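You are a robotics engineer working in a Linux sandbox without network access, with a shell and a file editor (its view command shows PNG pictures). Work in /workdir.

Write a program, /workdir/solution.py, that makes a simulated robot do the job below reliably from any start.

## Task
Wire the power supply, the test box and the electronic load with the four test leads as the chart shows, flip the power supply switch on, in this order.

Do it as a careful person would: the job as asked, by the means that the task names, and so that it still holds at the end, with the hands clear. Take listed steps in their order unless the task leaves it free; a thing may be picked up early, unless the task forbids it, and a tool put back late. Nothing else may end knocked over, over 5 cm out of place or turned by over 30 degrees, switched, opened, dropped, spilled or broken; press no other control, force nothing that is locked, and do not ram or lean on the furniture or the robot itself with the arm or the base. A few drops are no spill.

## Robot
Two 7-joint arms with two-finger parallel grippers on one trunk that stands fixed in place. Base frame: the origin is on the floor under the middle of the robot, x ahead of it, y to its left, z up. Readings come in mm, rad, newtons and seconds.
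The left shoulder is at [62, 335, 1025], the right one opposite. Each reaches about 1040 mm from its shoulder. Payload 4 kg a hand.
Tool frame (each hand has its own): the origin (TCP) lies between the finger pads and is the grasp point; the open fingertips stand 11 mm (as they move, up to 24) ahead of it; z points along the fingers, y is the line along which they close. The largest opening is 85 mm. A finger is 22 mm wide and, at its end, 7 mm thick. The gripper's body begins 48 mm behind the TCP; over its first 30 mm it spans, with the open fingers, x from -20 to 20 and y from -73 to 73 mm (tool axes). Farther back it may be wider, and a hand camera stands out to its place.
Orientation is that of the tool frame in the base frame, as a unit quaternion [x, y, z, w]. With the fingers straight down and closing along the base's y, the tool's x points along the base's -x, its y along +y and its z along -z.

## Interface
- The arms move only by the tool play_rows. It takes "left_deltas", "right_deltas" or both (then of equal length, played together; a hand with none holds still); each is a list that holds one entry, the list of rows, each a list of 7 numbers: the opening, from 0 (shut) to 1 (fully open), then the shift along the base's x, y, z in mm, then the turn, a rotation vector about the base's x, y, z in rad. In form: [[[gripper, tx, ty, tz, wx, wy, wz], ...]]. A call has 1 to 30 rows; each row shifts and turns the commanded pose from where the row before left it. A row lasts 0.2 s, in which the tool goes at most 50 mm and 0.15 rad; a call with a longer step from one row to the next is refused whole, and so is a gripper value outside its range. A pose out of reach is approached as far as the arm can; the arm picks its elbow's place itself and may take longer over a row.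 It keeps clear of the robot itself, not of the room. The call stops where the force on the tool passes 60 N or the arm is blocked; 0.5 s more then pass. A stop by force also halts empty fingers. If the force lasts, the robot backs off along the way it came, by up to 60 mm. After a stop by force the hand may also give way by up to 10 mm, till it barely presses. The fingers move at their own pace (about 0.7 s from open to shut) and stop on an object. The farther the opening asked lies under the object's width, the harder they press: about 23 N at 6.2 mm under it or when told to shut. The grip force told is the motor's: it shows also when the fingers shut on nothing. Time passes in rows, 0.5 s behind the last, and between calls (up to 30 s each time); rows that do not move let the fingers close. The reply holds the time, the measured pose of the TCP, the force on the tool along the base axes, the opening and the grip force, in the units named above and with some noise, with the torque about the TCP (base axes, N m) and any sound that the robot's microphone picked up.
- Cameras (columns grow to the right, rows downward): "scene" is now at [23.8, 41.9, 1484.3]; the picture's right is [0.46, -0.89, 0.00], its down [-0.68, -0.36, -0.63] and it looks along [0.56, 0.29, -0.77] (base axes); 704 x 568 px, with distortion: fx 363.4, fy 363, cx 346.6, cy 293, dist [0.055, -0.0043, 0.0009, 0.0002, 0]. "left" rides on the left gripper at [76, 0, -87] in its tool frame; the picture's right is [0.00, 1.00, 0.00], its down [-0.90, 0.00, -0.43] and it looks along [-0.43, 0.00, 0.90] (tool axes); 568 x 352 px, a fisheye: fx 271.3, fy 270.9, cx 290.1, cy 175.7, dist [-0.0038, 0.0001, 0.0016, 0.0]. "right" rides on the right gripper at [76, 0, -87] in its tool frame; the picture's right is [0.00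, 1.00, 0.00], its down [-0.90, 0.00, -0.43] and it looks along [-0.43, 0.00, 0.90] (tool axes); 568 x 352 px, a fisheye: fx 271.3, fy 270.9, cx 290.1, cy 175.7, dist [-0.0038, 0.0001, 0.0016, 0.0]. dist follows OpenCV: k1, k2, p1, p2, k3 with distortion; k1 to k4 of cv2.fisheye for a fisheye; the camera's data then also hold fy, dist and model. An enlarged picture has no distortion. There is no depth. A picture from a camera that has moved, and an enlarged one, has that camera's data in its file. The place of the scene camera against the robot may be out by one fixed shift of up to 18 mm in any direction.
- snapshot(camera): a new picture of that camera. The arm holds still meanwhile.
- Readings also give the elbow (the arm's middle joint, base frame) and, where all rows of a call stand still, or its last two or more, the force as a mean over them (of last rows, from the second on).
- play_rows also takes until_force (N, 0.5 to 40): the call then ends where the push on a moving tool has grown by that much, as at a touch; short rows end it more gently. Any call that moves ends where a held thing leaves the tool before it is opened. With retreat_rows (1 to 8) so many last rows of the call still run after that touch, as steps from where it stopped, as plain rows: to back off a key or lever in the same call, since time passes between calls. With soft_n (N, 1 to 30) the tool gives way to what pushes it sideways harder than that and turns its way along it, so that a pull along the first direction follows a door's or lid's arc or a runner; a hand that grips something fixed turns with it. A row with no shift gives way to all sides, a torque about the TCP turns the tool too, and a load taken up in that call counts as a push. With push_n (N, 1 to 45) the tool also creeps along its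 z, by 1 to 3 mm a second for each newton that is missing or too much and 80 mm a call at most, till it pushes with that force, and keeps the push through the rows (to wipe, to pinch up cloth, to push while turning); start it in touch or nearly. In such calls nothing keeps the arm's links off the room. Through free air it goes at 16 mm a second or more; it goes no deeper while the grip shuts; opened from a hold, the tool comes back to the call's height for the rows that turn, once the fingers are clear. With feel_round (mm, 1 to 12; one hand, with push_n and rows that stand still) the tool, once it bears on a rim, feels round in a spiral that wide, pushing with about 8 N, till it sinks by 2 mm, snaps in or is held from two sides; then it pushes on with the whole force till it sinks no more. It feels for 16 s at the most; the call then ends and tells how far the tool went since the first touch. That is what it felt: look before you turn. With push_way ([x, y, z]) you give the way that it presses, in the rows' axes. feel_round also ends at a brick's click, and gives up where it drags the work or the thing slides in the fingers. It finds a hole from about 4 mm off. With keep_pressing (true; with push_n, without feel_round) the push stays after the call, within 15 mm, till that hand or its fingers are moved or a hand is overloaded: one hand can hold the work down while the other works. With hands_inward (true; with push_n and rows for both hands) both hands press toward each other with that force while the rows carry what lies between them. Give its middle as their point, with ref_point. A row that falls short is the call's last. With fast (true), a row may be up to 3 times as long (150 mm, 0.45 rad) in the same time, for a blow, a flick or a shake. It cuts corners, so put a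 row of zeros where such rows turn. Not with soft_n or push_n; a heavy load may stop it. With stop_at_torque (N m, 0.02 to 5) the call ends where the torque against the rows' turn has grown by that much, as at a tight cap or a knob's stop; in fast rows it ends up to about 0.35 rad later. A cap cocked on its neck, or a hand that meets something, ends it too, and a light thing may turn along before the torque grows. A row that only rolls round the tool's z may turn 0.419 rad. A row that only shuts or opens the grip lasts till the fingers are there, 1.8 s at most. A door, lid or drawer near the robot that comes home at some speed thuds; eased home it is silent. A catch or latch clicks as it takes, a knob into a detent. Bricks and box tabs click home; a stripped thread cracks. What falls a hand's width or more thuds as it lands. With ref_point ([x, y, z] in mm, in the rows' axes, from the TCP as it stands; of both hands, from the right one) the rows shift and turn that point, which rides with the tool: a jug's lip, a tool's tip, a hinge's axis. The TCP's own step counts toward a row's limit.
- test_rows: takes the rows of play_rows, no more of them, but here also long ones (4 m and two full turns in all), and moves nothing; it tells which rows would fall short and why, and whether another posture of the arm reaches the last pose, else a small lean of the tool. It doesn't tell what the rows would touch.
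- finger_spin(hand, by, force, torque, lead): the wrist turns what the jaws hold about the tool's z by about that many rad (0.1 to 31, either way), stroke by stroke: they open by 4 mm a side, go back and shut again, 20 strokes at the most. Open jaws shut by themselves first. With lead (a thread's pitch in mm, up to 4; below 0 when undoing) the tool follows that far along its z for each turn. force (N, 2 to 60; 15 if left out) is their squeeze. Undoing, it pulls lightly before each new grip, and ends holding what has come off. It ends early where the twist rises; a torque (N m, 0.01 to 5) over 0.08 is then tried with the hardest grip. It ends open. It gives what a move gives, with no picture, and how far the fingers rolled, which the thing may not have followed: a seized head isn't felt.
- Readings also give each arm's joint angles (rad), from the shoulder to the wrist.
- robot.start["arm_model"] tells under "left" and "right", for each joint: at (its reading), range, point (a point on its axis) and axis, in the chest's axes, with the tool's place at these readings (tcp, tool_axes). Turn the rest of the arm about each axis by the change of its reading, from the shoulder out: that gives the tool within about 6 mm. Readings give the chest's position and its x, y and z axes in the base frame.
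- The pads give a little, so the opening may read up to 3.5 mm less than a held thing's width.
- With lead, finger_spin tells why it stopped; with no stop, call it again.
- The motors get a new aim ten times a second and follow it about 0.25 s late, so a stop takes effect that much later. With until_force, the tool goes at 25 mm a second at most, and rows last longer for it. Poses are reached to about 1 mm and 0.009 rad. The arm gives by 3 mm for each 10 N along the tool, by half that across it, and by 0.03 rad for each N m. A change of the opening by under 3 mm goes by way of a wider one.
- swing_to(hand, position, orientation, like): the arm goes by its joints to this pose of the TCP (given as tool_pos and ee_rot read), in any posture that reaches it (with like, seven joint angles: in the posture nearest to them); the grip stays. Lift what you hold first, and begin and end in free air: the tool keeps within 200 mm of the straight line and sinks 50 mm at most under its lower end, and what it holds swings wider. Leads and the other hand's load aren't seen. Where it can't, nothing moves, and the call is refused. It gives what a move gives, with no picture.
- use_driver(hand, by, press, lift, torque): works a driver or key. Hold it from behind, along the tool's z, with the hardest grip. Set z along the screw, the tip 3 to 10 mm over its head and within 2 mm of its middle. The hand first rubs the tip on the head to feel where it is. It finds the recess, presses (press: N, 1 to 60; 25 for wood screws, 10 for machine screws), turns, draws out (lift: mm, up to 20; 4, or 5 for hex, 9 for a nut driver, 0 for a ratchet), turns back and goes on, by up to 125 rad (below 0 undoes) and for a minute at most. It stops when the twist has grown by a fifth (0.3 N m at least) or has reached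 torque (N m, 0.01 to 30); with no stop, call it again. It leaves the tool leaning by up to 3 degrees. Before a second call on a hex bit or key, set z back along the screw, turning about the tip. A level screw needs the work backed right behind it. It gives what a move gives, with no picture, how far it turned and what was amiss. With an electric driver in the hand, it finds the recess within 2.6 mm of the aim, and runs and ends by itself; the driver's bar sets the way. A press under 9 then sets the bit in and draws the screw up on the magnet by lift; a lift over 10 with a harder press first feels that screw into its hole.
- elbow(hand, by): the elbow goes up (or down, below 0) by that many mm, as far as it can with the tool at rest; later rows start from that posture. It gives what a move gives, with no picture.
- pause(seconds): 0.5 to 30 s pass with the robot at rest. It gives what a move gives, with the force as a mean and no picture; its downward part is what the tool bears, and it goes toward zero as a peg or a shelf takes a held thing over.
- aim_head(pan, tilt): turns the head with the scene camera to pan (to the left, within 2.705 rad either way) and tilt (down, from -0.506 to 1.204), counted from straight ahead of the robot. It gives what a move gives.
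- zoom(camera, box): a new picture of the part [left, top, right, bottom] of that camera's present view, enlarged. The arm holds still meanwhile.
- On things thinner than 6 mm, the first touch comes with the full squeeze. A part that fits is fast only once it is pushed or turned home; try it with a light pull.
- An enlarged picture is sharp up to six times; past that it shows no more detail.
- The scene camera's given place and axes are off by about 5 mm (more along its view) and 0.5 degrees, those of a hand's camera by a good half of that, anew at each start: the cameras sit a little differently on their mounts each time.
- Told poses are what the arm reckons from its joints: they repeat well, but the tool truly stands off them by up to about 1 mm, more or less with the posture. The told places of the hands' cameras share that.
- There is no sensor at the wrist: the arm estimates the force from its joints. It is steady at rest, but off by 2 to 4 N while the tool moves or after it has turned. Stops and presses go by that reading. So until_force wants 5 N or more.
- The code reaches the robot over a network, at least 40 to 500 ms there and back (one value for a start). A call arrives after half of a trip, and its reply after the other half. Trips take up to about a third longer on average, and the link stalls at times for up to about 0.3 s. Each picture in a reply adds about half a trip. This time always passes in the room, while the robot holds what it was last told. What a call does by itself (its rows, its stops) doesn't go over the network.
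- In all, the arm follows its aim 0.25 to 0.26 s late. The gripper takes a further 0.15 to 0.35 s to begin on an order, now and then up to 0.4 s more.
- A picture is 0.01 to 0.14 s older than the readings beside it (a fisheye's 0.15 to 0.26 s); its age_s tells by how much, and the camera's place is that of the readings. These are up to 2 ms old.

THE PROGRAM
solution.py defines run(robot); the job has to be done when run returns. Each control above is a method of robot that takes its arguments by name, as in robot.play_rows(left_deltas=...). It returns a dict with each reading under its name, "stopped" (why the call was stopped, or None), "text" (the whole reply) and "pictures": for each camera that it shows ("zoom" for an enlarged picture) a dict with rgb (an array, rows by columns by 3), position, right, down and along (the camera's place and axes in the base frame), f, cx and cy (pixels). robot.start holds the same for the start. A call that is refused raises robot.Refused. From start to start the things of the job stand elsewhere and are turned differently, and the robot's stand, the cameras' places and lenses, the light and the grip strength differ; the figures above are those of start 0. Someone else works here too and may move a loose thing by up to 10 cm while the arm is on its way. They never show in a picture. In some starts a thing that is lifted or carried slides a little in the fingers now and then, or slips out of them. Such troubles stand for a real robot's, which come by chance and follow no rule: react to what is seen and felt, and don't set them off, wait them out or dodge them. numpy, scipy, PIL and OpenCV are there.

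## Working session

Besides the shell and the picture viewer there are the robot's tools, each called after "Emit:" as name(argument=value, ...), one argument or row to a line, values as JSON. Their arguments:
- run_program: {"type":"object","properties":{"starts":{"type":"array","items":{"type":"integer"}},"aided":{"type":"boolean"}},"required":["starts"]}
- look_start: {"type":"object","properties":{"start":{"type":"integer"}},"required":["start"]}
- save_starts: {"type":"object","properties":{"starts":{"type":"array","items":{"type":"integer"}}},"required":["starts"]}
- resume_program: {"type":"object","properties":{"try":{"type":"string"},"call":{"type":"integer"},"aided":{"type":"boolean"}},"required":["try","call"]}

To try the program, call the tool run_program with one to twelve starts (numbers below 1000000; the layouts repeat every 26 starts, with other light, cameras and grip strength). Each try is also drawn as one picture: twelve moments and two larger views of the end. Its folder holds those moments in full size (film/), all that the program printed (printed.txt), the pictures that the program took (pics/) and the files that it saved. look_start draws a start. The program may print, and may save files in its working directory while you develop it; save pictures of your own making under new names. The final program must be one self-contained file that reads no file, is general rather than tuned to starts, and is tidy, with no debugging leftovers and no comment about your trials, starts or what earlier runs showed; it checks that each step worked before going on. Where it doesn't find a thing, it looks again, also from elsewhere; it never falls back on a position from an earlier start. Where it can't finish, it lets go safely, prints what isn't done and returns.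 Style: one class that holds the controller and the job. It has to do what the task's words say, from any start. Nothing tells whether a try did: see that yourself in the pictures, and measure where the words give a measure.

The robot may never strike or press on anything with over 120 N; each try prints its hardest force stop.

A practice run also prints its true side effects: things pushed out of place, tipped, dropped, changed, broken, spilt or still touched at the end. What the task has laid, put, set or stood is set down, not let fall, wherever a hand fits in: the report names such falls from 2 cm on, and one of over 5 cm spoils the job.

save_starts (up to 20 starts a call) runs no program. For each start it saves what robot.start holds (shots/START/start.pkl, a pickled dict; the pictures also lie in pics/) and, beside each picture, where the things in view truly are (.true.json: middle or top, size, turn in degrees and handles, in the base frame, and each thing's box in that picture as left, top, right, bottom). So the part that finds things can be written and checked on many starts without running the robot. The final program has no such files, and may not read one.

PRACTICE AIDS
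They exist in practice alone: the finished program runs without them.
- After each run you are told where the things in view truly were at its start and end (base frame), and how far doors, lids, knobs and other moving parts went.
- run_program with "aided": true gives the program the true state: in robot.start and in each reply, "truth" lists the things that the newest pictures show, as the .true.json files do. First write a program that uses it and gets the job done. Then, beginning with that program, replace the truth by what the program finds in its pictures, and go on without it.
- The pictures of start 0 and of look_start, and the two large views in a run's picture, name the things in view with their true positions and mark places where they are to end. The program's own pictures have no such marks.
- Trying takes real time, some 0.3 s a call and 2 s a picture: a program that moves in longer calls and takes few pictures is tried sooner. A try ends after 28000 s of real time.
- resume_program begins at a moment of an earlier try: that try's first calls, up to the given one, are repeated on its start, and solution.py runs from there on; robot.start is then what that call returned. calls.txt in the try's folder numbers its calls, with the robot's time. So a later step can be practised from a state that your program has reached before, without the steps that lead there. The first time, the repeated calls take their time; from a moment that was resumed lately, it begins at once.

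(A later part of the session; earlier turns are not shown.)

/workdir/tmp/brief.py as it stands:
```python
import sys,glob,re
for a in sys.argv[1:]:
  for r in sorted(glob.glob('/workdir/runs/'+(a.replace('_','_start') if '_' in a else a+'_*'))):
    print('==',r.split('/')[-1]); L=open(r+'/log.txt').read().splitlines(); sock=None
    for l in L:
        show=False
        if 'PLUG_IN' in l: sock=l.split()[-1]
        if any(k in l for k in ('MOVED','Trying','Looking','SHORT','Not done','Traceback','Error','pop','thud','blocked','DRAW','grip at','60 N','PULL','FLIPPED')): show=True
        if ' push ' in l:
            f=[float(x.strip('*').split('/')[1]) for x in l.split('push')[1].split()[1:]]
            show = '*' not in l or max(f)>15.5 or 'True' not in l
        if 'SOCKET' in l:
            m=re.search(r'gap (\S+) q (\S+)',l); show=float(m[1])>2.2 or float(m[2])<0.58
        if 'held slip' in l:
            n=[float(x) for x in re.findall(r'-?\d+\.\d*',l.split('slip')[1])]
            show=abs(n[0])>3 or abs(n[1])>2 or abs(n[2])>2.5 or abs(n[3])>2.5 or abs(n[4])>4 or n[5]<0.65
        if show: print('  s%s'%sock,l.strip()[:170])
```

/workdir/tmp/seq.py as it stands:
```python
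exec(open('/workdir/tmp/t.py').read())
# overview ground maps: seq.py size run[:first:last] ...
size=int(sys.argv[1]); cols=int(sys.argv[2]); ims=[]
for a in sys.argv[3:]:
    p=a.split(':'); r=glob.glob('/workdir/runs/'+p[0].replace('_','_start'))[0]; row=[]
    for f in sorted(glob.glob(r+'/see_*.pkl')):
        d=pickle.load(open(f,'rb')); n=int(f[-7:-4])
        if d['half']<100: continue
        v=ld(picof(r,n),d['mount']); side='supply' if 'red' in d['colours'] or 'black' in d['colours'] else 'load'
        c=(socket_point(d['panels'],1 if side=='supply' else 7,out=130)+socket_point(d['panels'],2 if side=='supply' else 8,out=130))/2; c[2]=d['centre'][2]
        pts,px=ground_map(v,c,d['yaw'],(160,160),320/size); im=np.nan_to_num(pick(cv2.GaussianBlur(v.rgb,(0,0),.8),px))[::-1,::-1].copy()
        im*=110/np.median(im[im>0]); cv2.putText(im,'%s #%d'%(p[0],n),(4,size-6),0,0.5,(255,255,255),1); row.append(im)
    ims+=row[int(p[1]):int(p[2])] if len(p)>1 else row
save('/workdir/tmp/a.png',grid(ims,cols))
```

Emit:
run_program(
  starts=[156,139,141,150,149,151,153,154,155,133,137,143],
  aided=true,
)

```text
start 156: the program ran to its end; ended at 494 s after 312 calls; force stops 0; side effects: none; picture: runs/022_start156/film.png
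truly, at the start (base frame, mm): black test lead middle [412.0, 473.0, 743.0]; black plug middle [423.0, 579.0, 746.0], turned -23.0 degrees; black plug middle [482.0, 560.0, 746.0], turned -23.0 degrees; red test lead middle [452.0, 348.0, 744.0]; red plug middle [496.0, 449.0, 746.0], turned -35.0 degrees; red plug middle [542.0, 407.0, 746.0], turned -42.0 degrees; blue test lead middle [475.0, 292.0, 744.0]; blue plug middle [557.0, 359.0, 747.0], turned -68.0 degrees; blue plug middle [586.0, 302.0, 746.0], turned -69.0 degrees; yellow test lead middle [686.0, 175.0, 743.0]; yellow plug middle [710.0, 284.0, 746.0], turned -28.0 degrees; yellow plug middle [762.0, 249.0, 746.0], turned -28.0 degrees; power supply switch middle [473.0, 649.0, 782.0], turned to -12.0 degrees (shut -12.0, open 12.0); new tip middle [269.0, 629.0, 783.0], turned -45.0 degrees; burnt tip middle [325.0, 686.0, 783.0], turned -45.0 degrees; tip stand middle [297.0, 658.0, 751.0], turned 45.0 degrees
truly, at the end (base frame, mm): black test lead middle [478.0, 480.0, 763.0]; black plug middle [518.0, 589.0, 782.0], turned -46.0 degrees; black plug middle [596.0, 491.0, 782.0], turned -45.0 degrees; red test lead middle [478.0, 487.0, 763.0]; red plug middle [491.0, 618.0, 782.0], turned -46.0 degrees; red plug middle [572.0, 515.0, 782.0], turned -45.0 degrees; blue test lead middle [652.0, 295.0, 762.0]; blue plug middle [692.0, 395.0, 782.0], turned -45.0 degrees; blue plug middle [754.0, 337.0, 782.0], turned -47.0 degrees; yellow test lead middle [656.0, 296.0, 766.0]; yellow plug middle [668.0, 419.0, 782.0], turned -45.0 degrees; yellow plug middle [782.0, 308.0, 782.0], turned -47.0 degrees; power supply switch middle [474.0, 649.0, 782.0], turned to 12.0 degrees (shut -12.0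, open 12.0); new tip middle [269.0, 629.0, 783.0], turned -45.0 degrees; burnt tip middle [325.0, 686.0, 783.0], turned -45.0 degrees; sleeve nut middle [170.0, 665.0, 747.0], turned -45.0 degrees
truly, parts that move: power supply switch turns from -12 (shut) to 12 (open) degrees: -12 at the start, -12 to 12 on the way, 12 at the end
end [#312 t494 l] [0, 1, 2, 3, 6, 7, 8, 9] real 920

start 139: the program ran to its end; ended at 1414 s after 817 calls; force stops 0; side effects: none; picture: runs/022_start139/film.png
truly, at the start (base frame, mm): black test lead middle [493.0, 147.0, 744.0]; black plug middle [591.0, 192.0, 746.0], turned -81.0 degrees; black plug middle [602.0, 132.0, 747.0], turned -83.0 degrees; red test lead middle [502.0, 84.0, 744.0]; red plug middle [609.0, 45.0, 746.0], turned -124.0 degrees; red plug middle [565.0, 1.0, 746.0], turned -126.0 degrees; blue test lead middle [478.0, -86.0, 743.0]; blue plug middle [577.0, -46.0, 746.0], turned -85.0 degrees; blue plug middle [586.0, -108.0, 746.0], turned -85.0 degrees; yellow test lead middle [406.0, -198.0, 742.0]; yellow plug middle [507.0, -151.0, 746.0], turned -81.0 degrees; yellow plug middle [511.0, -213.0, 746.0], turned -81.0 degrees; power supply switch middle [676.0, 217.0, 782.0], turned to -12.0 degrees (shut -12.0, open 12.0); new tip middle [535.0, 355.0, 783.0], turned -90.0 degrees; burnt tip middle [615.0, 355.0, 783.0], turned -90.0 degrees; tip stand middle [575.0, 355.0, 751.0], turned 0.0 degrees
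truly, at the end (base frame, mm): black test lead middle [548.0, 159.0, 760.0]; black plug middle [666.0, 144.0, 782.0], turned -90.0 degrees; black plug middle [630.0, 156.0, 747.0], turned -82.0 degrees; red test lead middle [571.0, 114.0, 762.0]; red plug middle [668.0, 183.0, 782.0], turned -89.0 degrees; red plug middle [661.0, 56.0, 782.0], turned -88.0 degrees; blue test lead middle [478.0, -86.0, 743.0]; blue plug middle [577.0, -46.0, 746.0], turned -85.0 degrees; blue plug middle [586.0, -108.0, 746.0], turned -85.0 degrees; yellow test lead middle [406.0, -198.0, 742.0]; yellow plug middle [507.0, -151.0, 746.0], turned -81.0 degrees; yellow plug middle [511.0, -213.0, 746.0], turned -81.0 degrees; power supply switch middle [676.0, 218.0, 782.0], turned to -12.0 degrees (shut -12.0, open 12.0); sleeve nut middle [490.0, 450.0, 747.0], turned -90.0 degrees; tip sleeve middle [490.0, 520.0, 760.0], turned -90.0 degrees; new tip middle [535.0, 355.0, 783.0], turned -90.0 degrees
truly, parts that move: power supply switch turns from -12 (shut) to 12 (open) degrees: -12 at the start, -12 to -12 on the way, -12 at the end
Trying again: the black plug cannot be picked up.
Trying again: the black plug cannot be picked up.
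Trying again: the black plug cannot be picked up.
Trying again: the black plug cannot be picked up.
Trying again: the black plug cannot be picked up.
Trying again: the black plug cannot be picked up.
Not done: the black plug cannot be picked up. The supply is not switched on. Sockets without their plug: box IN-, box B+, box B-, load -, load +.
end [#817 t1414 l] [0, 1, 2] real 2394

start 141: the program ran to its end; ended at 445 s after 290 calls; force stops 0; side effects: none; picture: runs/022_start141/film.png
truly, at the start (base frame, mm): black test lead middle [463.0, 213.0, 743.0]; black plug middle [565.0, 243.0, 746.0], turned -91.0 degrees; black plug middle [570.0, 181.0, 746.0], turned -91.0 degrees; red test lead middle [459.0, 49.0, 743.0]; red plug middle [571.0, 54.0, 746.0], turned -103.0 degrees; red plug middle [549.0, -5.0, 746.0], turned -103.0 degrees; blue test lead middle [366.0, -65.0, 742.0]; blue plug middle [468.0, -33.0, 746.0], turned -90.0 degrees; blue plug middle [472.0, -95.0, 746.0], turned -90.0 degrees; yellow test lead middle [432.0, -301.0, 743.0]; yellow plug middle [503.0, -214.0, 746.0], turned -55.0 degrees; yellow plug middle [533.0, -269.0, 746.0], turned -55.0 degrees; power supply switch middle [628.0, 220.0, 782.0], turned to -12.0 degrees (shut -12.0, open 12.0); new tip middle [485.0, 355.0, 783.0], turned -90.0 degrees; burnt tip middle [565.0, 355.0, 783.0], turned -90.0 degrees; tip stand middle [525.0, 355.0, 751.0], turned 0.0 degrees
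truly, at the end (base frame, mm): black test lead middle [519.0, 88.0, 762.0]; black plug middle [619.0, 146.0, 782.0], turned -90.0 degrees; black plug middle [619.0, 26.0, 782.0], turned -90.0 degrees; red test lead middle [519.0, 121.0, 764.0]; red plug middle [619.0, 186.0, 782.0], turned -90.0 degrees; red plug middle [619.0, 60.0, 782.0], turned -90.0 degrees; blue test lead middle [525.0, -162.0, 763.0]; blue plug middle [619.0, -110.0, 782.0], turned -90.0 degrees; blue plug middle [632.0, -202.0, 782.0], turned -89.0 degrees; yellow test lead middle [531.0, -166.0, 763.0]; yellow plug middle [619.0, -76.0, 782.0], turned -90.0 degrees; yellow plug middle [633.0, -242.0, 782.0], turned -89.0 degrees; power supply switch middle [628.0, 220.0, 782.0], turned to 12.0 degrees (shut -12.0, open 12.0); new tip middle [485.0, 355.0, 783.0], turned -90.0 degrees; sleeve nut middle [440.0, 450.0, 747.0], turned -90.0 degrees; tip sleeve middle [440.0, 520.0, 760.0], turned -90.0 degrees
truly, parts that move: power supply switch turns from -12 (shut) to 12 (open) degrees: -12 at the start, -12 to 12 on the way, 12 at the end
end [#290 t445 l] [0, 1, 2, 3, 6, 7, 8, 9] real 780

start 150: the program ran to its end; ended at 547 s after 339 calls; force stops 0; side effects: none; picture: runs/022_start150/film.png
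truly, at the start (base frame, mm): black test lead middle [514.0, 214.0, 744.0]; black plug middle [618.0, 241.0, 746.0], turned -92.0 degrees; black plug middle [618.0, 181.0, 746.0], turned -90.0 degrees; red test lead middle [526.0, 145.0, 744.0]; red plug middle [638.0, 129.0, 746.0], turned -112.0 degrees; red plug middle [605.0, 75.0, 746.0], turned -115.0 degrees; blue test lead middle [469.0, -115.0, 743.0]; blue plug middle [558.0, -56.0, 746.0], turned -74.0 degrees; blue plug middle [579.0, -114.0, 746.0], turned -74.0 degrees; yellow test lead middle [440.0, -260.0, 743.0]; yellow plug middle [525.0, -187.0, 746.0], turned -65.0 degrees; yellow plug middle [545.0, -246.0, 746.0], turned -65.0 degrees; power supply switch middle [690.0, 227.0, 782.0], turned to -12.0 degrees (shut -12.0, open 12.0); new tip middle [535.0, 355.0, 783.0], turned -90.0 degrees; burnt tip middle [615.0, 355.0, 783.0], turned -90.0 degrees; tip stand middle [575.0, 355.0, 751.0], turned 0.0 degrees
truly, at the end (base frame, mm): black test lead middle [579.0, 94.0, 765.0]; black plug middle [688.0, 152.0, 782.0], turned -85.0 degrees; black plug middle [669.0, 26.0, 782.0], turned -90.0 degrees; red test lead middle [578.0, 127.0, 763.0]; red plug middle [684.0, 192.0, 782.0], turned -85.0 degrees; red plug middle [669.0, 60.0, 782.0], turned -90.0 degrees; blue test lead middle [568.0, -148.0, 762.0]; blue plug middle [669.0, -110.0, 782.0], turned -90.0 degrees; blue plug middle [668.0, -196.0, 782.0], turned -90.0 degrees; yellow test lead middle [573.0, -157.0, 764.0]; yellow plug middle [669.0, -76.0, 782.0], turned -90.0 degrees; yellow plug middle [669.0, -236.0, 782.0], turned -90.0 degrees; power supply switch middle [690.0, 226.0, 782.0], turned to 11.9 degrees (shut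 -12.0, open 12.0); new tip middle [535.0, 355.0, 783.0], turned -90.0 degrees; sleeve nut middle [490.0, 450.0, 747.0], turned -90.0 degrees; tip sleeve middle [490.0, 520.0, 760.0], turned -90.0 degrees
truly, parts that move: power supply switch turns from -12 (shut) to 12 (open) degrees: -12 at the start, -12 to 12 on the way, 11.9 at the end
end [#339 t547 l] [0, 1, 2, 3, 6, 7, 8, 9] real 922

start 149: the program ran to its end; ended at 412 s after 295 calls; force stops 0; side effects: none; picture: runs/022_start149/film.png
truly, at the start (base frame, mm): black test lead middle [495.0, 75.0, 743.0]; black plug middle [587.0, 127.0, 746.0], turned -78.0 degrees; black plug middle [607.0, 68.0, 746.0], turned -78.0 degrees; red test lead middle [497.0, -78.0, 743.0]; red plug middle [577.0, 2.0, 746.0], turned -61.0 degrees; red plug middle [600.0, -56.0, 746.0], turned -61.0 degrees; blue test lead middle [492.0, -200.0, 743.0]; blue plug middle [573.0, -131.0, 746.0], turned -66.0 degrees; blue plug middle [602.0, -185.0, 746.0], turned -68.0 degrees; yellow test lead middle [487.0, -280.0, 744.0]; yellow plug middle [584.0, -241.0, 746.0], turned -87.0 degrees; yellow plug middle [598.0, -300.0, 746.0], turned -86.0 degrees; power supply switch middle [692.0, 170.0, 782.0], turned to -12.0 degrees (shut -12.0, open 12.0); new tip middle [535.0, 305.0, 783.0], turned -90.0 degrees; burnt tip middle [615.0, 305.0, 783.0], turned -90.0 degrees; tip stand middle [575.0, 305.0, 751.0], turned 0.0 degrees
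truly, at the end (base frame, mm): black test lead middle [577.0, 52.0, 763.0]; black plug middle [681.0, 96.0, 782.0], turned -92.0 degrees; black plug middle [669.0, -24.0, 782.0], turned -90.0 degrees; red test lead middle [576.0, 68.0, 764.0]; red plug middle [682.0, 136.0, 782.0], turned -91.0 degrees; red plug middle [669.0, 10.0, 782.0], turned -90.0 degrees; blue test lead middle [569.0, -205.0, 762.0]; blue plug middle [669.0, -160.0, 782.0], turned -90.0 degrees; blue plug middle [672.0, -250.0, 782.0], turned -91.0 degrees; yellow test lead middle [574.0, -211.0, 764.0]; yellow plug middle [669.0, -126.0, 782.0], turned -89.0 degrees; yellow plug middle [671.0, -290.0, 782.0], turned -91.0 degrees; power supply switch middle [692.0, 170.0, 782.0], turned to 12.0 degrees (shut -12.0, open 12.0); tip sleeve middle [490.0, 470.0, 760.0], turned -90.0 degrees; sleeve nut middle [490.0, 400.0, 747.0], turned -90.0 degrees; new tip middle [535.0, 305.0, 783.0], turned -90.0 degrees
truly, parts that move: power supply switch turns from -12 (shut) to 12 (open) degrees: -12 at the start, -12 to 12 on the way, 12 at the end
end [#295 t412 l] [0, 1, 2, 3, 6, 7, 8, 9] real 734

start 151: the program ran to its end; ended at 391 s after 282 calls; force stops 0; side effects: none; picture: runs/022_start151/film.png
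truly, at the start (base frame, mm): black test lead middle [504.0, 203.0, 743.0]; black plug middle [607.0, 228.0, 746.0], turned -93.0 degrees; black plug middle [610.0, 166.0, 746.0], turned -93.0 degrees; red test lead middle [507.0, 19.0, 743.0]; red plug middle [603.0, 77.0, 746.0], turned -74.0 degrees; red plug middle [612.0, 15.0, 746.0], turned -74.0 degrees; blue test lead middle [420.0, -91.0, 742.0]; blue plug middle [511.0, -35.0, 746.0], turned -76.0 degrees; blue plug middle [530.0, -94.0, 746.0], turned -76.0 degrees; yellow test lead middle [497.0, -199.0, 743.0]; yellow plug middle [605.0, -170.0, 746.0], turned -91.0 degrees; yellow plug middle [598.0, -232.0, 746.0], turned -91.0 degrees; power supply switch middle [694.0, 221.0, 782.0], turned to -12.0 degrees (shut -12.0, open 12.0); new tip middle [535.0, 355.0, 783.0], turned -90.0 degrees; burnt tip middle [615.0, 355.0, 783.0], turned -90.0 degrees; tip stand middle [575.0, 355.0, 751.0], turned 0.0 degrees
truly, at the end (base frame, mm): black test lead middle [583.0, 101.0, 766.0]; black plug middle [693.0, 146.0, 782.0], turned -84.0 degrees; black plug middle [669.0, 26.0, 782.0], turned -90.0 degrees; red test lead middle [581.0, 114.0, 763.0]; red plug middle [689.0, 186.0, 782.0], turned -84.0 degrees; red plug middle [669.0, 60.0, 782.0], turned -90.0 degrees; blue test lead middle [567.0, -153.0, 764.0]; blue plug middle [669.0, -110.0, 782.0], turned -90.0 degrees; blue plug middle [668.0, -196.0, 782.0], turned -90.0 degrees; yellow test lead middle [573.0, -158.0, 762.0]; yellow plug middle [669.0, -76.0, 782.0], turned -90.0 degrees; yellow plug middle [669.0, -236.0, 782.0], turned -90.0 degrees; power supply switch middle [695.0, 220.0, 782.0], turned to 12.0 degrees (shut -12.0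, open 12.0); new tip middle [535.0, 355.0, 783.0], turned -90.0 degrees; sleeve nut middle [490.0, 450.0, 747.0], turned -90.0 degrees; tip sleeve middle [490.0, 520.0, 760.0], turned -90.0 degrees
truly, parts that move: power supply switch turns from -12 (shut) to 12 (open) degrees: -12 at the start, -12 to 12 on the way, 12 at the end
end [#282 t391 l] [0, 1, 2, 3, 6, 7, 8, 9] real 727

start 153: the program ran to its end; ended at 444 s after 286 calls; force stops 0; side effects: none; picture: runs/022_start153/film.png
truly, at the start (base frame, mm): black test lead middle [454.0, 120.0, 743.0]; black plug middle [559.0, 109.0, 746.0], turned -113.0 degrees; black plug middle [540.0, 49.0, 746.0], turned -113.0 degrees; red test lead middle [444.0, -61.0, 743.0]; red plug middle [549.0, -19.0, 746.0], turned -84.0 degrees; red plug middle [548.0, -82.0, 746.0], turned -84.0 degrees; blue test lead middle [442.0, -180.0, 743.0]; blue plug middle [546.0, -157.0, 746.0], turned -95.0 degrees; blue plug middle [545.0, -219.0, 746.0], turned -95.0 degrees; yellow test lead middle [380.0, -352.0, 743.0]; yellow plug middle [468.0, -284.0, 746.0], turned -68.0 degrees; yellow plug middle [486.0, -344.0, 746.0], turned -68.0 degrees; power supply switch middle [628.0, 121.0, 782.0], turned to -12.0 degrees (shut -12.0, open 12.0); new tip middle [485.0, 255.0, 783.0], turned -90.0 degrees; burnt tip middle [565.0, 255.0, 783.0], turned -90.0 degrees; tip stand middle [525.0, 255.0, 751.0], turned 0.0 degrees
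truly, at the end (base frame, mm): black test lead middle [526.0, -10.0, 763.0]; black plug middle [619.0, 46.0, 782.0], turned -90.0 degrees; black plug middle [634.0, -70.0, 782.0], turned -93.0 degrees; red test lead middle [528.0, 17.0, 763.0]; red plug middle [619.0, 86.0, 782.0], turned -90.0 degrees; red plug middle [635.0, -36.0, 782.0], turned -92.0 degrees; blue test lead middle [523.0, -243.0, 762.0]; blue plug middle [628.0, -206.0, 782.0], turned -92.0 degrees; blue plug middle [619.0, -296.0, 782.0], turned -90.0 degrees; yellow test lead middle [528.0, -252.0, 766.0]; yellow plug middle [629.0, -172.0, 782.0], turned -92.0 degrees; yellow plug middle [619.0, -336.0, 782.0], turned -90.0 degrees; power supply switch middle [628.0, 120.0, 782.0], turned to 12.0 degrees (shut -12.0, open 12.0); tip sleeve middle [440.0, 420.0, 760.0], turned -90.0 degrees; sleeve nut middle [440.0, 350.0, 747.0], turned -90.0 degrees; new tip middle [485.0, 255.0, 783.0], turned -90.0 degrees
truly, parts that move: power supply switch turns from -12 (shut) to 12 (open) degrees: -12 at the start, -12 to 12 on the way, 12 at the end
end [#286 t444 l] [0, 1, 2, 3, 6, 7, 8, 9] real 754

start 154: the program ran to its end; ended at 490 s after 297 calls; force stops 0; side effects: none; picture: runs/022_start154/film.png
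truly, at the start (base frame, mm): black test lead middle [471.0, 140.0, 743.0]; black plug middle [576.0, 126.0, 746.0], turned -115.0 degrees; black plug middle [556.0, 67.0, 746.0], turned -115.0 degrees; red test lead middle [462.0, 19.0, 743.0]; red plug middle [574.0, 5.0, 746.0], turned -113.0 degrees; red plug middle [542.0, -49.0, 746.0], turned -113.0 degrees; blue test lead middle [434.0, -172.0, 743.0]; blue plug middle [521.0, -109.0, 746.0], turned -71.0 degrees; blue plug middle [545.0, -167.0, 746.0], turned -71.0 degrees; yellow test lead middle [484.0, -285.0, 743.0]; yellow plug middle [571.0, -215.0, 746.0], turned -67.0 degrees; yellow plug middle [590.0, -275.0, 746.0], turned -67.0 degrees; power supply switch middle [640.0, 176.0, 782.0], turned to -12.0 degrees (shut -12.0, open 12.0); new tip middle [485.0, 305.0, 783.0], turned -90.0 degrees; burnt tip middle [565.0, 305.0, 783.0], turned -90.0 degrees; tip stand middle [525.0, 305.0, 751.0], turned 0.0 degrees
truly, at the end (base frame, mm): black test lead middle [525.0, 55.0, 763.0]; black plug middle [625.0, 103.0, 782.0], turned -93.0 degrees; black plug middle [619.0, -24.0, 782.0], turned -90.0 degrees; red test lead middle [526.0, 71.0, 764.0]; red plug middle [629.0, 143.0, 782.0], turned -93.0 degrees; red plug middle [619.0, 10.0, 782.0], turned -90.0 degrees; blue test lead middle [527.0, -211.0, 762.0]; blue plug middle [619.0, -160.0, 782.0], turned -90.0 degrees; blue plug middle [636.0, -248.0, 782.0], turned -88.0 degrees; yellow test lead middle [533.0, -215.0, 764.0]; yellow plug middle [619.0, -126.0, 782.0], turned -90.0 degrees; yellow plug middle [637.0, -288.0, 782.0], turned -88.0 degrees; power supply switch middle [640.0, 176.0, 782.0], turned to 12.0 degrees (shut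 -12.0, open 12.0); tip sleeve middle [440.0, 470.0, 760.0], turned -90.0 degrees; sleeve nut middle [440.0, 400.0, 747.0], turned -90.0 degrees; new tip middle [485.0, 305.0, 783.0], turned -90.0 degrees
truly, parts that move: power supply switch turns from -12 (shut) to 12 (open) degrees: -12 at the start, -12 to 12 on the way, 12 at the end
end [#297 t489 l] [0, 1, 2, 3, 6, 7, 8, 9] real 859

start 155: the program ran to its end; ended at 495 s after 323 calls; force stops 0; side effects: none; picture: runs/022_start155/film.png
truly, at the start (base frame, mm): black test lead middle [506.0, 295.0, 743.0]; black plug middle [606.0, 259.0, 746.0], turned -127.0 degrees; black plug middle [574.0, 206.0, 746.0], turned -127.0 degrees; red test lead middle [501.0, 114.0, 743.0]; red plug middle [609.0, 144.0, 746.0], turned -90.0 degrees; red plug middle [601.0, 82.0, 746.0], turned -90.0 degrees; blue test lead middle [470.0, -67.0, 743.0]; blue plug middle [545.0, 9.0, 746.0], turned -62.0 degrees; blue plug middle [578.0, -44.0, 746.0], turned -62.0 degrees; yellow test lead middle [459.0, -166.0, 743.0]; yellow plug middle [566.0, -133.0, 746.0], turned -89.0 degrees; yellow plug middle [561.0, -195.0, 746.0], turned -89.0 degrees; power supply switch middle [678.0, 278.0, 782.0], turned to -12.0 degrees (shut -12.0, open 12.0); new tip middle [535.0, 405.0, 783.0], turned -90.0 degrees; burnt tip middle [615.0, 405.0, 783.0], turned -90.0 degrees; tip stand middle [575.0, 405.0, 751.0], turned 0.0 degrees
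truly, at the end (base frame, mm): black test lead middle [571.0, 150.0, 765.0]; black plug middle [671.0, 203.0, 782.0], turned -89.0 degrees; black plug middle [669.0, 76.0, 782.0], turned -90.0 degrees; red test lead middle [572.0, 165.0, 763.0]; red plug middle [670.0, 243.0, 782.0], turned -89.0 degrees; red plug middle [669.0, 110.0, 782.0], turned -90.0 degrees; blue test lead middle [570.0, -109.0, 762.0]; blue plug middle [669.0, -60.0, 782.0], turned -90.0 degrees; blue plug middle [672.0, -150.0, 782.0], turned -87.0 degrees; yellow test lead middle [576.0, -109.0, 767.0]; yellow plug middle [669.0, -26.0, 782.0], turned -90.0 degrees; yellow plug middle [674.0, -190.0, 782.0], turned -87.0 degrees; power supply switch middle [678.0, 277.0, 782.0], turned to 12.0 degrees (shut -12.0, open 12.0); new tip middle [535.0, 405.0, 783.0], turned -90.0 degrees; sleeve nut middle [490.0, 500.0, 747.0], turned -90.0 degrees; tip sleeve middle [490.0, 570.0, 760.0], turned -90.0 degrees
truly, parts that move: power supply switch turns from -12 (shut) to 12 (open) degrees: -12 at the start, -12 to 12 on the way, 12 at the end
Looking again: the yellow plug does not lie free where it was seen.
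end [#323 t494 l] [0, 1, 2, 3, 6, 7, 8, 9] real 854

start 133: the program ran to its end; ended at 430 s after 287 calls; force stops 0; side effects: none; picture: runs/022_start133/film.png
truly, at the start (base frame, mm): black test lead middle [443.0, 320.0, 743.0]; black plug middle [549.0, 307.0, 746.0], turned -114.0 degrees; black plug middle [529.0, 248.0, 746.0], turned -114.0 degrees; red test lead middle [473.0, 199.0, 743.0]; red plug middle [586.0, 201.0, 746.0], turned -104.0 degrees; red plug middle [563.0, 143.0, 746.0], turned -104.0 degrees; blue test lead middle [447.0, 25.0, 743.0]; blue plug middle [552.0, 40.0, 746.0], turned -99.0 degrees; blue plug middle [546.0, -22.0, 746.0], turned -99.0 degrees; yellow test lead middle [440.0, -124.0, 743.0]; yellow plug middle [549.0, -99.0, 746.0], turned -93.0 degrees; yellow plug middle [540.0, -160.0, 746.0], turned -93.0 degrees; power supply switch middle [640.0, 317.0, 782.0], turned to -12.0 degrees (shut -12.0, open 12.0); new tip middle [485.0, 455.0, 783.0], turned -90.0 degrees; burnt tip middle [565.0, 455.0, 783.0], turned -90.0 degrees; tip stand middle [525.0, 455.0, 751.0], turned 0.0 degrees
truly, at the end (base frame, mm): black test lead middle [529.0, 199.0, 766.0]; black plug middle [637.0, 242.0, 782.0], turned -86.0 degrees; black plug middle [619.0, 126.0, 782.0], turned -90.0 degrees; red test lead middle [528.0, 212.0, 763.0]; red plug middle [634.0, 282.0, 782.0], turned -85.0 degrees; red plug middle [619.0, 160.0, 782.0], turned -90.0 degrees; blue test lead middle [521.0, -56.0, 762.0]; blue plug middle [619.0, -10.0, 782.0], turned -90.0 degrees; blue plug middle [625.0, -105.0, 782.0], turned -89.0 degrees; yellow test lead middle [526.0, -65.0, 766.0]; yellow plug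 middle [619.0, 24.0, 782.0], turned -90.0 degrees; yellow plug middle [625.0, -145.0, 782.0], turned -90.0 degrees; power supply switch middle [640.0, 316.0, 782.0], turned to 12.0 degrees (shut -12.0, open 12.0); new tip middle [485.0, 455.0, 783.0], turned -90.0 degrees; screw terminal middle [490.0, -475.0, 757.0], turned 90.0 degrees; burnt tip middle [565.0, 455.0, 783.0], turned -90.0 degrees
truly, parts that move: power supply switch turns from -12 (shut) to 12 (open) degrees: -12 at the start, -12 to 12 on the way, 12 at the end
end [#287 t430 l] [0, 1, 2, 3, 6, 7, 8, 9] real 770

start 137: the program ran to its end; ended at 436 s after 308 calls; force stops 0; side effects: none; picture: runs/022_start137/film.png
truly, at the start (base frame, mm): black test lead middle [412.0, 267.0, 743.0]; black plug middle [517.0, 286.0, 746.0], turned -97.0 degrees; black plug middle [515.0, 223.0, 746.0], turned -97.0 degrees; red test lead middle [422.0, 131.0, 743.0]; red plug middle [527.0, 171.0, 746.0], turned -85.0 degrees; red plug middle [525.0, 108.0, 746.0], turned -85.0 degrees; blue test lead middle [474.0, 28.0, 743.0]; blue plug middle [581.0, 35.0, 746.0], turned -104.0 degrees; blue plug middle [570.0, -26.0, 746.0], turned -104.0 degrees; yellow test lead middle [454.0, -170.0, 743.0]; yellow plug middle [523.0, -83.0, 746.0], turned -54.0 degrees; yellow plug middle [554.0, -136.0, 746.0], turned -54.0 degrees; power supply switch middle [648.0, 324.0, 782.0], turned to -12.0 degrees (shut -12.0, open 12.0); new tip middle [485.0, 455.0, 783.0], turned -90.0 degrees; burnt tip middle [565.0, 455.0, 783.0], turned -90.0 degrees; tip stand middle [525.0, 455.0, 751.0], turned 0.0 degrees
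truly, at the end (base frame, mm): black test lead middle [533.0, 204.0, 763.0]; black plug middle [642.0, 250.0, 782.0], turned -88.0 degrees; black plug middle [619.0, 126.0, 782.0], turned -90.0 degrees; red test lead middle [531.0, 221.0, 764.0]; red plug middle [640.0, 290.0, 782.0], turned -88.0 degrees; red plug middle [619.0, 160.0, 782.0], turned -90.0 degrees; blue test lead middle [517.0, -54.0, 762.0]; blue plug middle [618.0, -10.0, 782.0], turned -90.0 degrees; blue plug middle [619.0, -96.0, 782.0], turned -90.0 degrees; yellow test lead middle [523.0, -55.0, 766.0]; yellow plug middle [619.0, 24.0, 782.0], turned -90.0 degrees; yellow plug middle [619.0, -136.0, 782.0], turned -90.0 degrees; power supply switch middle [648.0, 324.0, 782.0], turned to 12.0 degrees (shut -12.0, open 12.0); new tip middle [485.0, 455.0, 783.0], turned -90.0 degrees; screw terminal middle [490.0, -475.0, 757.0], turned 90.0 degrees; burnt tip middle [565.0, 455.0, 783.0], turned -90.0 degrees
truly, parts that move: power supply switch turns from -12 (shut) to 12 (open) degrees: -12 at the start, -12 to 12 on the way, 12 at the end
end [#308 t436 l] [0, 1, 2, 3, 6, 7, 8, 9] real 819

start 143: the program ran to its end; ended at 408 s after 291 calls; force stops 0; side effects: none; picture: runs/022_start143/film.png
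truly, at the start (base frame, mm): black test lead middle [495.0, 231.0, 743.0]; black plug middle [593.0, 273.0, 746.0], turned -84.0 degrees; black plug middle [605.0, 212.0, 746.0], turned -84.0 degrees; red test lead middle [519.0, 124.0, 743.0]; red plug middle [625.0, 161.0, 746.0], turned -86.0 degrees; red plug middle [621.0, 99.0, 746.0], turned -86.0 degrees; blue test lead middle [506.0, -51.0, 743.0]; blue plug middle [582.0, 25.0, 746.0], turned -62.0 degrees; blue plug middle [614.0, -29.0, 746.0], turned -62.0 degrees; yellow test lead middle [434.0, -95.0, 744.0]; yellow plug middle [542.0, -119.0, 747.0], turned -113.0 degrees; yellow plug middle [511.0, -169.0, 746.0], turned -121.0 degrees; power supply switch middle [692.0, 278.0, 782.0], turned to -12.0 degrees (shut -12.0, open 12.0); new tip middle [535.0, 405.0, 783.0], turned -90.0 degrees; burnt tip middle [615.0, 405.0, 783.0], turned -90.0 degrees; tip stand middle [575.0, 405.0, 751.0], turned 0.0 degrees
truly, at the end (base frame, mm): black test lead middle [576.0, 156.0, 765.0]; black plug middle [678.0, 204.0, 782.0], turned -94.0 degrees; black plug middle [669.0, 76.0, 782.0], turned -90.0 degrees; red test lead middle [577.0, 171.0, 763.0]; red plug middle [681.0, 244.0, 782.0], turned -94.0 degrees; red plug middle [669.0, 110.0, 782.0], turned -90.0 degrees; blue test lead middle [577.0, -106.0, 762.0]; blue plug middle [669.0, -60.0, 782.0], turned -90.0 degrees; blue plug middle [687.0, -146.0, 782.0], turned -93.0 degrees; yellow test lead middle [581.0, -111.0, 763.0]; yellow plug middle [669.0, -26.0, 782.0], turned -90.0 degrees; yellow plug middle [684.0, -186.0, 782.0], turned -93.0 degrees; power supply switch middle [692.0, 277.0, 782.0], turned to 12.0 degrees (shut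 -12.0, open 12.0); new tip middle [535.0, 405.0, 783.0], turned -90.0 degrees; sleeve nut middle [490.0, 500.0, 747.0], turned -90.0 degrees; tip sleeve middle [490.0, 570.0, 760.0], turned -90.0 degrees
truly, parts that move: power supply switch turns from -12 (shut) to 12 (open) degrees: -12 at the start, -12 to 12 on the way, 12 at the end
end [#291 t408 l] [0, 1, 2, 3, 6, 7, 8, 9] real 762
```

```bash
cd /workdir && python3 tmp/brief.py 022 | grep -v "FLIPPED" | cut -c1-150 | awk '/^==/{n=0} n++<14'; grep -c FLIPPED runs/022_*/log.txt | tr '\n' ' '; python3 tmp/seq.py 300 5 022_139:0:10 022_150:0:7 022_155:7:10
```

```text
== 022_start133
== 022_start137
  s2 [#78 t111 l] DRAW black [541.  187.8]
  s2 grip at 51 yaw -37 shift [15.9 16.1  0. ] turn 20
  s7 [#244 t346 r] DRAW yellow [528.3 -74.3]
  s7 grip at 71 yaw 36 shift [-39.9 -24.2   0. ] turn -30
== 022_start139
  s1 [#106 t170 l] DRAW black [639.2 155.8]
  s1 grip at 79 yaw -24 shift [-14.2  40.7   0. ] turn 18
  s1 [#119 t193 l] DRAW black [640.6 155.2]
  s1 grip at 72 yaw -29 shift [-13.8  48.7   0. ] turn 12
  s1 [#132 t217 l] DRAW black [640.9 156.2]
  s1 grip at 75 yaw -27 shift [-21.  65.   0.] turn -2
  s1 [#145 t240 l] DRAW black [640.6 156. ]
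  s1 grip at 72 yaw -31 shift [-21.4  57.    0. ] turn 3
  s1 [#158 t264 l] DRAW black [640.8 156.5]
  s1 grip at 72 yaw -30 shift [-12.3  80.6   0. ] turn 1
  s1 [#171 t288 l] DRAW black [641.6 155.9]
  s1 grip at 71 yaw -30 shift [-29.4  57.4   0. ] turn 2
  s1 [#184 t311 l] DRAW black [641.9 156.5]
== 022_start141
== 022_start143
== 022_start149
  s9 [#173 t248 r] push True 4.1/6 0.7/7 -1.1/8* -1.6/11* -1.2/13* -1.2/17* -1.3/5*
  s7 [#231 t323 r] DRAW yellow [ 596.3 -237.5]
  s7 grip at 90 yaw 33 shift [-8.1 24.   0. ] turn 7
== 022_start150
  s0 [#79 t128 l] DRAW black [632.4 186.1]
  s0 grip at 132 yaw 3 shift [-15.8 -16.2   0. ] turn -20
  s0 [#92 t152 l] DRAW black [613.6 167.4]
  s0 grip at 52 yaw 23 shift [  8.5 -39.9   0. ] turn -17
  s7 [#276 t447 r] DRAW blue [ 592.7 -116.4]
  s7 grip at 93 yaw -20 shift [  0.3 -24.    0. ] turn -9
== 022_start151
== 022_start153
== 022_start154
  s8 [#206 t343 r] DRAW blue [ 530.  -101.7]
  s8 grip at 51 yaw 51 shift [-16. -16.   0.] turn -34
== 022_start155
  s7 Looking again: the yellow plug does not lie free where it was seen.
  s7 [#244 t370 r] DRAW yellow [ 580.4 -116.4]
  s7 grip at 79 yaw 41 shift [-40. -24.   0.] turn -36
  s7 [#257 t394 r] DRAW yellow [ 549.7 -160.4]
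  s7 grip at 52 yaw 16 shift [-48. -40.   0.] turn 1
== 022_start156
  s8 [#209 t326 l] DRAW blue [604.7 479.6]
  s8 grip at 108 yaw 73 shift [-28.3 -96.2   0. ] turn 24
  s7 [#250 t398 l] DRAW yellow [712.1 294.6]
  s7 grip at 67 yaw 19 shift [-62.2 -16.9   0. ] turn -13
runs/022_start133/log.txt:2 runs/022_start137/log.txt:2 runs/022_start139/log.txt:1 runs/022_start141/log.txt:2 runs/022_start143/log.txt:2 runs/022_start149/log.txt:2 runs/022_start150/log.txt:2 runs/022_start151/log.txt:2 runs/022_start153/log.txt:2 runs/022_start154/log.txt:2 runs/022_start155/log.txt:2 runs/022_start156/log.txt:2 
```

View /workdir/tmp/a.png

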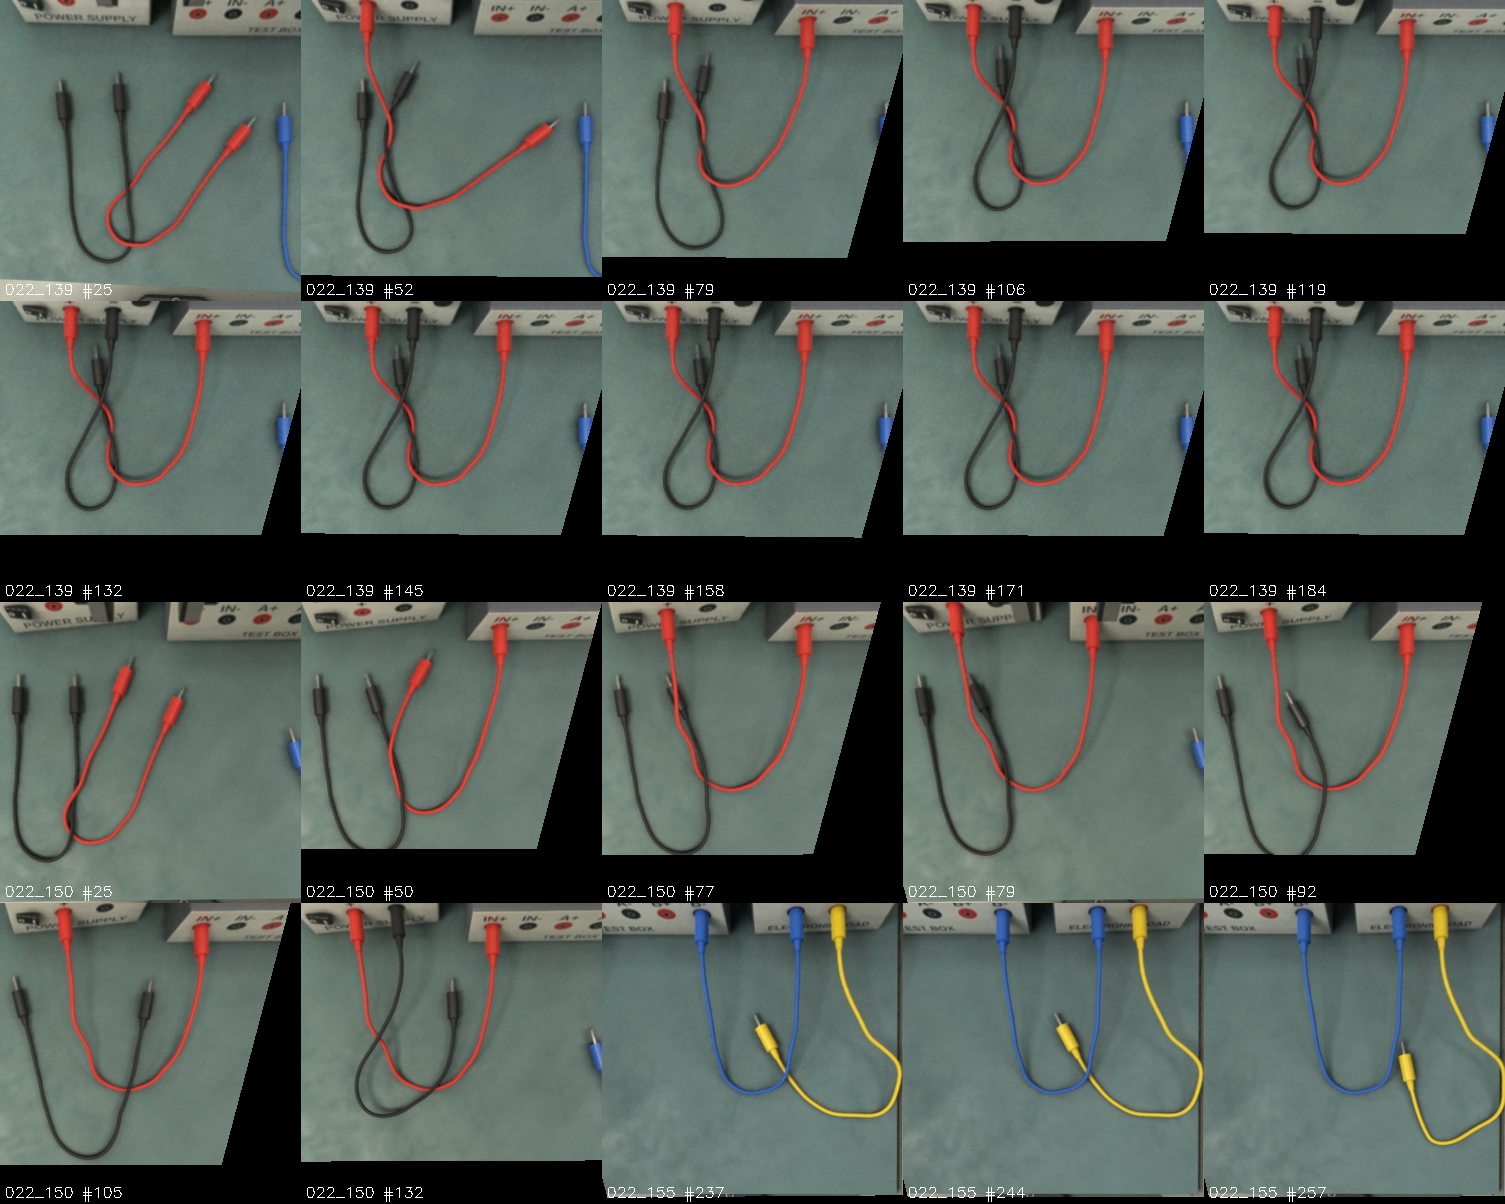

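```bash
cd /workdir && sed -n '/#79 /,/#140/p' runs/022_start139/log.txt | grep -v "track\|socket\|side" | cut -c1-150 | head -40; cat tmp/drag.py; grep FLIPPED runs/022_start156/log.txt
```

```text
[#79 t130 l] see [601.2 169.8 746.8] 165
      black 0.88 [603.8 191. ] -2 {}    err [ 1.9 -1.5 -0.2] 0 tilt 90
      black 0.87 [633.6 149.2] -8 {'red': 12}  HEMMED {'red'} err [ 1.9 -1.  -0.2] 0 tilt 89
      plan [1, 3]
[#79 t130 l] PICK black [603.8 191. ]
[#82 t134 l] see [589.8 191.6 746.8] 50
      black 0.84 [603.3 191.8] -2 {}    err [ 1.4 -0.8 -0.2] 0 tilt 90
[#86 t142 l] grip 0.0 -> 12.7 24.4 [580.6 193.  767.1] [0.8 1.1 0.7]
[#87 t144 l] PLUG_IN 1
[#91 t148 l] held slip [-1.3 -0.6  0.9] yaw,pitch [-0.2  0.7] q 0.73 err [ 1.2 -0.3  1.2] tilt 91
   #93 stopped in row 10 (left hand): touch
      guarded [653.7 147.6 802. ] [ 0.8  0.6 -0.4]
   #97  heard: snap
[#99 t161 l] push True 6.3/-1 6.3/6 6.0/8 5.4/9 1.4/7* 1.2/8* 1.2/-1*
[#100 t163 l] grip 21.0 -> 20.8 0.0 [658.9 148.1 802.1] [1.6 1.3 1.2]
[#104 t168 l] SOCKET 1 gap -0.0 q 0.74 true [ 0.7 -0.5  0.4] 90
[#106 t170 l] see [619.8 151.2 746.8] 165
      black 0.75 [639.2 155.8] 12 {'red': 14, 'black': 15}  HEMMED  err [ 0.4  0.6 -0.2] 6 tilt 90
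      plan [3]
[#106 t170 l] DRAW black [639.2 155.8]
      grip at 79 yaw -24 shift [-14.2  40.7   0. ] turn 18
[#111 t181 l] grip 0.0 -> 2.9 24.0 [560.8 162.9 765.2] [-1.   1.2 -1.2]
   #113 stopped in row 6 (left hand): touch
      guarded [559.  172.1 773.6] [ 4.  -1.6 -0.3]
[#115 t188 l] grip 14.0 -> 13.5 0.1 [560.1 171.1 768.5] [ 0.1 -0.6  0.5]
[#119 t193 l] see [625.5 152.9 746.8] 165
      black 0.79 [640.6 155.2] 10 {'red': 12, 'black': 15}  HEMMED  err [ 0.7 -0.2 -0.2] 3 tilt 90
      plan [3]
[#119 t193 l] DRAW black [640.6 155.2]
      grip at 72 yaw -29 shift [-13.8  48.7   0. ] turn 12
[#124 t204 l] grip 0.0 -> 2.3 23.6 [568.8 162.  764.4] [-0.8 -1.2 -0.5]
   #126 stopped in row 6 (left hand): touch
      guarded [568.4 171.9 772.9] [ 4.5 -0.9 -0.5]
[#128 t212 l] grip 14.0 -> 13.5 0.0 [568.7 170.6 767.4] [-0.8  0.4 -0.1]
[#132 t217 l] see [626.8 152.8 746.8] 165
      black 0.76 [640.9 156.2] 12 {'red': 12, 'black': 15}  HEMMED  err [ 0.9 -0.7 -0.2] 3 tilt 90
      plan [3]
[#132 t217 l] DRAW black [640.9 156.2]
      grip at 75 yaw -27 shift [-21.  65.   0.] turn -2
[#137 t228 l] grip 0.0 -> 2.9 23.9 [565.6 163.6 764.6] [-0.5  1.1  0.7]
exec(open('/workdir/tmp/t.py').read())
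ims=[]
for a in sys.argv[2:]:
    r,ns=a.split(':'); r=glob.glob('/workdir/runs/'+r.replace('_','_start'))[0]
    for n in ns.split(','):
        n=int(n); d=pickle.load(open(r+'/see_%03d.pkl'%n,'rb')); v=ld(picof(r,n),d['mount']); half=d['half']
        job=WiringJob.__new__(WiringJob); job.panels=d['panels']; job.seated=d['seated']; job.heading=d['panels']['box'].yaw; job.wiring={'red': [0, 2], 'black': [1, 3], 'yellow': [6, 9], 'blue': [7, 8]}; job.look=lambda *a:v
        t=time.time(); plugs=job.see_plugs(d['centre'],d['yaw'],half,d['colours']); 
        g=map_table(v,d['centre'],d['yaw'],half,job.panels,job.seated); pts=from_map(g,np.moveaxis(np.mgrid[:2*half+1,:2*half+1],0,-1))
        o=np.nan_to_num(pick(cv2.GaussianBlur(v.rgb,(0,0),.8),project(v,pts))); o*=110/np.median(o[g.usable]); o[~g.usable]*=0.7
        P=lambda x:tuple(int(round(q)) for q in to_map(g,x))
        for p in plugs:
            cv2.circle(o,P(p.front),2,(0,255,0) if p.free else (255,0,255),-1)
            if not p.free:
                try:
                    spot,yaw=job.cable_grip(p); sh,turn=job.free_place(p,spot,yaw,20)
                except Failed as e: print(a,n,e); continue
                f=spot+sh+level_axes(turn)@(p.front-spot); w=level_axes(turn)@p.way
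                cv2.circle(o,P(spot),3,(255,255,0),1); cv2.line(o,P(spot),P(spot+sh),(255,255,0),1); cv2.line(o,P(f),P(f-28*w),(0,255,255) if p.colour in('black','blue') else (255,160,160),3)
        o=o[::-1,::-1].copy(); cv2.putText(o,'%s %d %.1fs'%(a.split(':')[0],n,time.time()-t),(4,14),0,0.5,(255,255,255),1); ims.append(o)
save('/workdir/tmp/a.png',grid(ims,int(sys.argv[1])))
[#9 t22 l] FLIPPED [-0.3  0.1  0.4  1.8 -0.   1.3 -2.4] [-2.6  0.6 -2.   2.1 -2.5 -1.1 -0.4]
[#130 t212 l] FLIPPED [-0.5  0.5  0.2  2.  -1.   0.4 -2.4] [-2.6  0.6 -2.   2.  -2.5 -1.1 -0.4]
```

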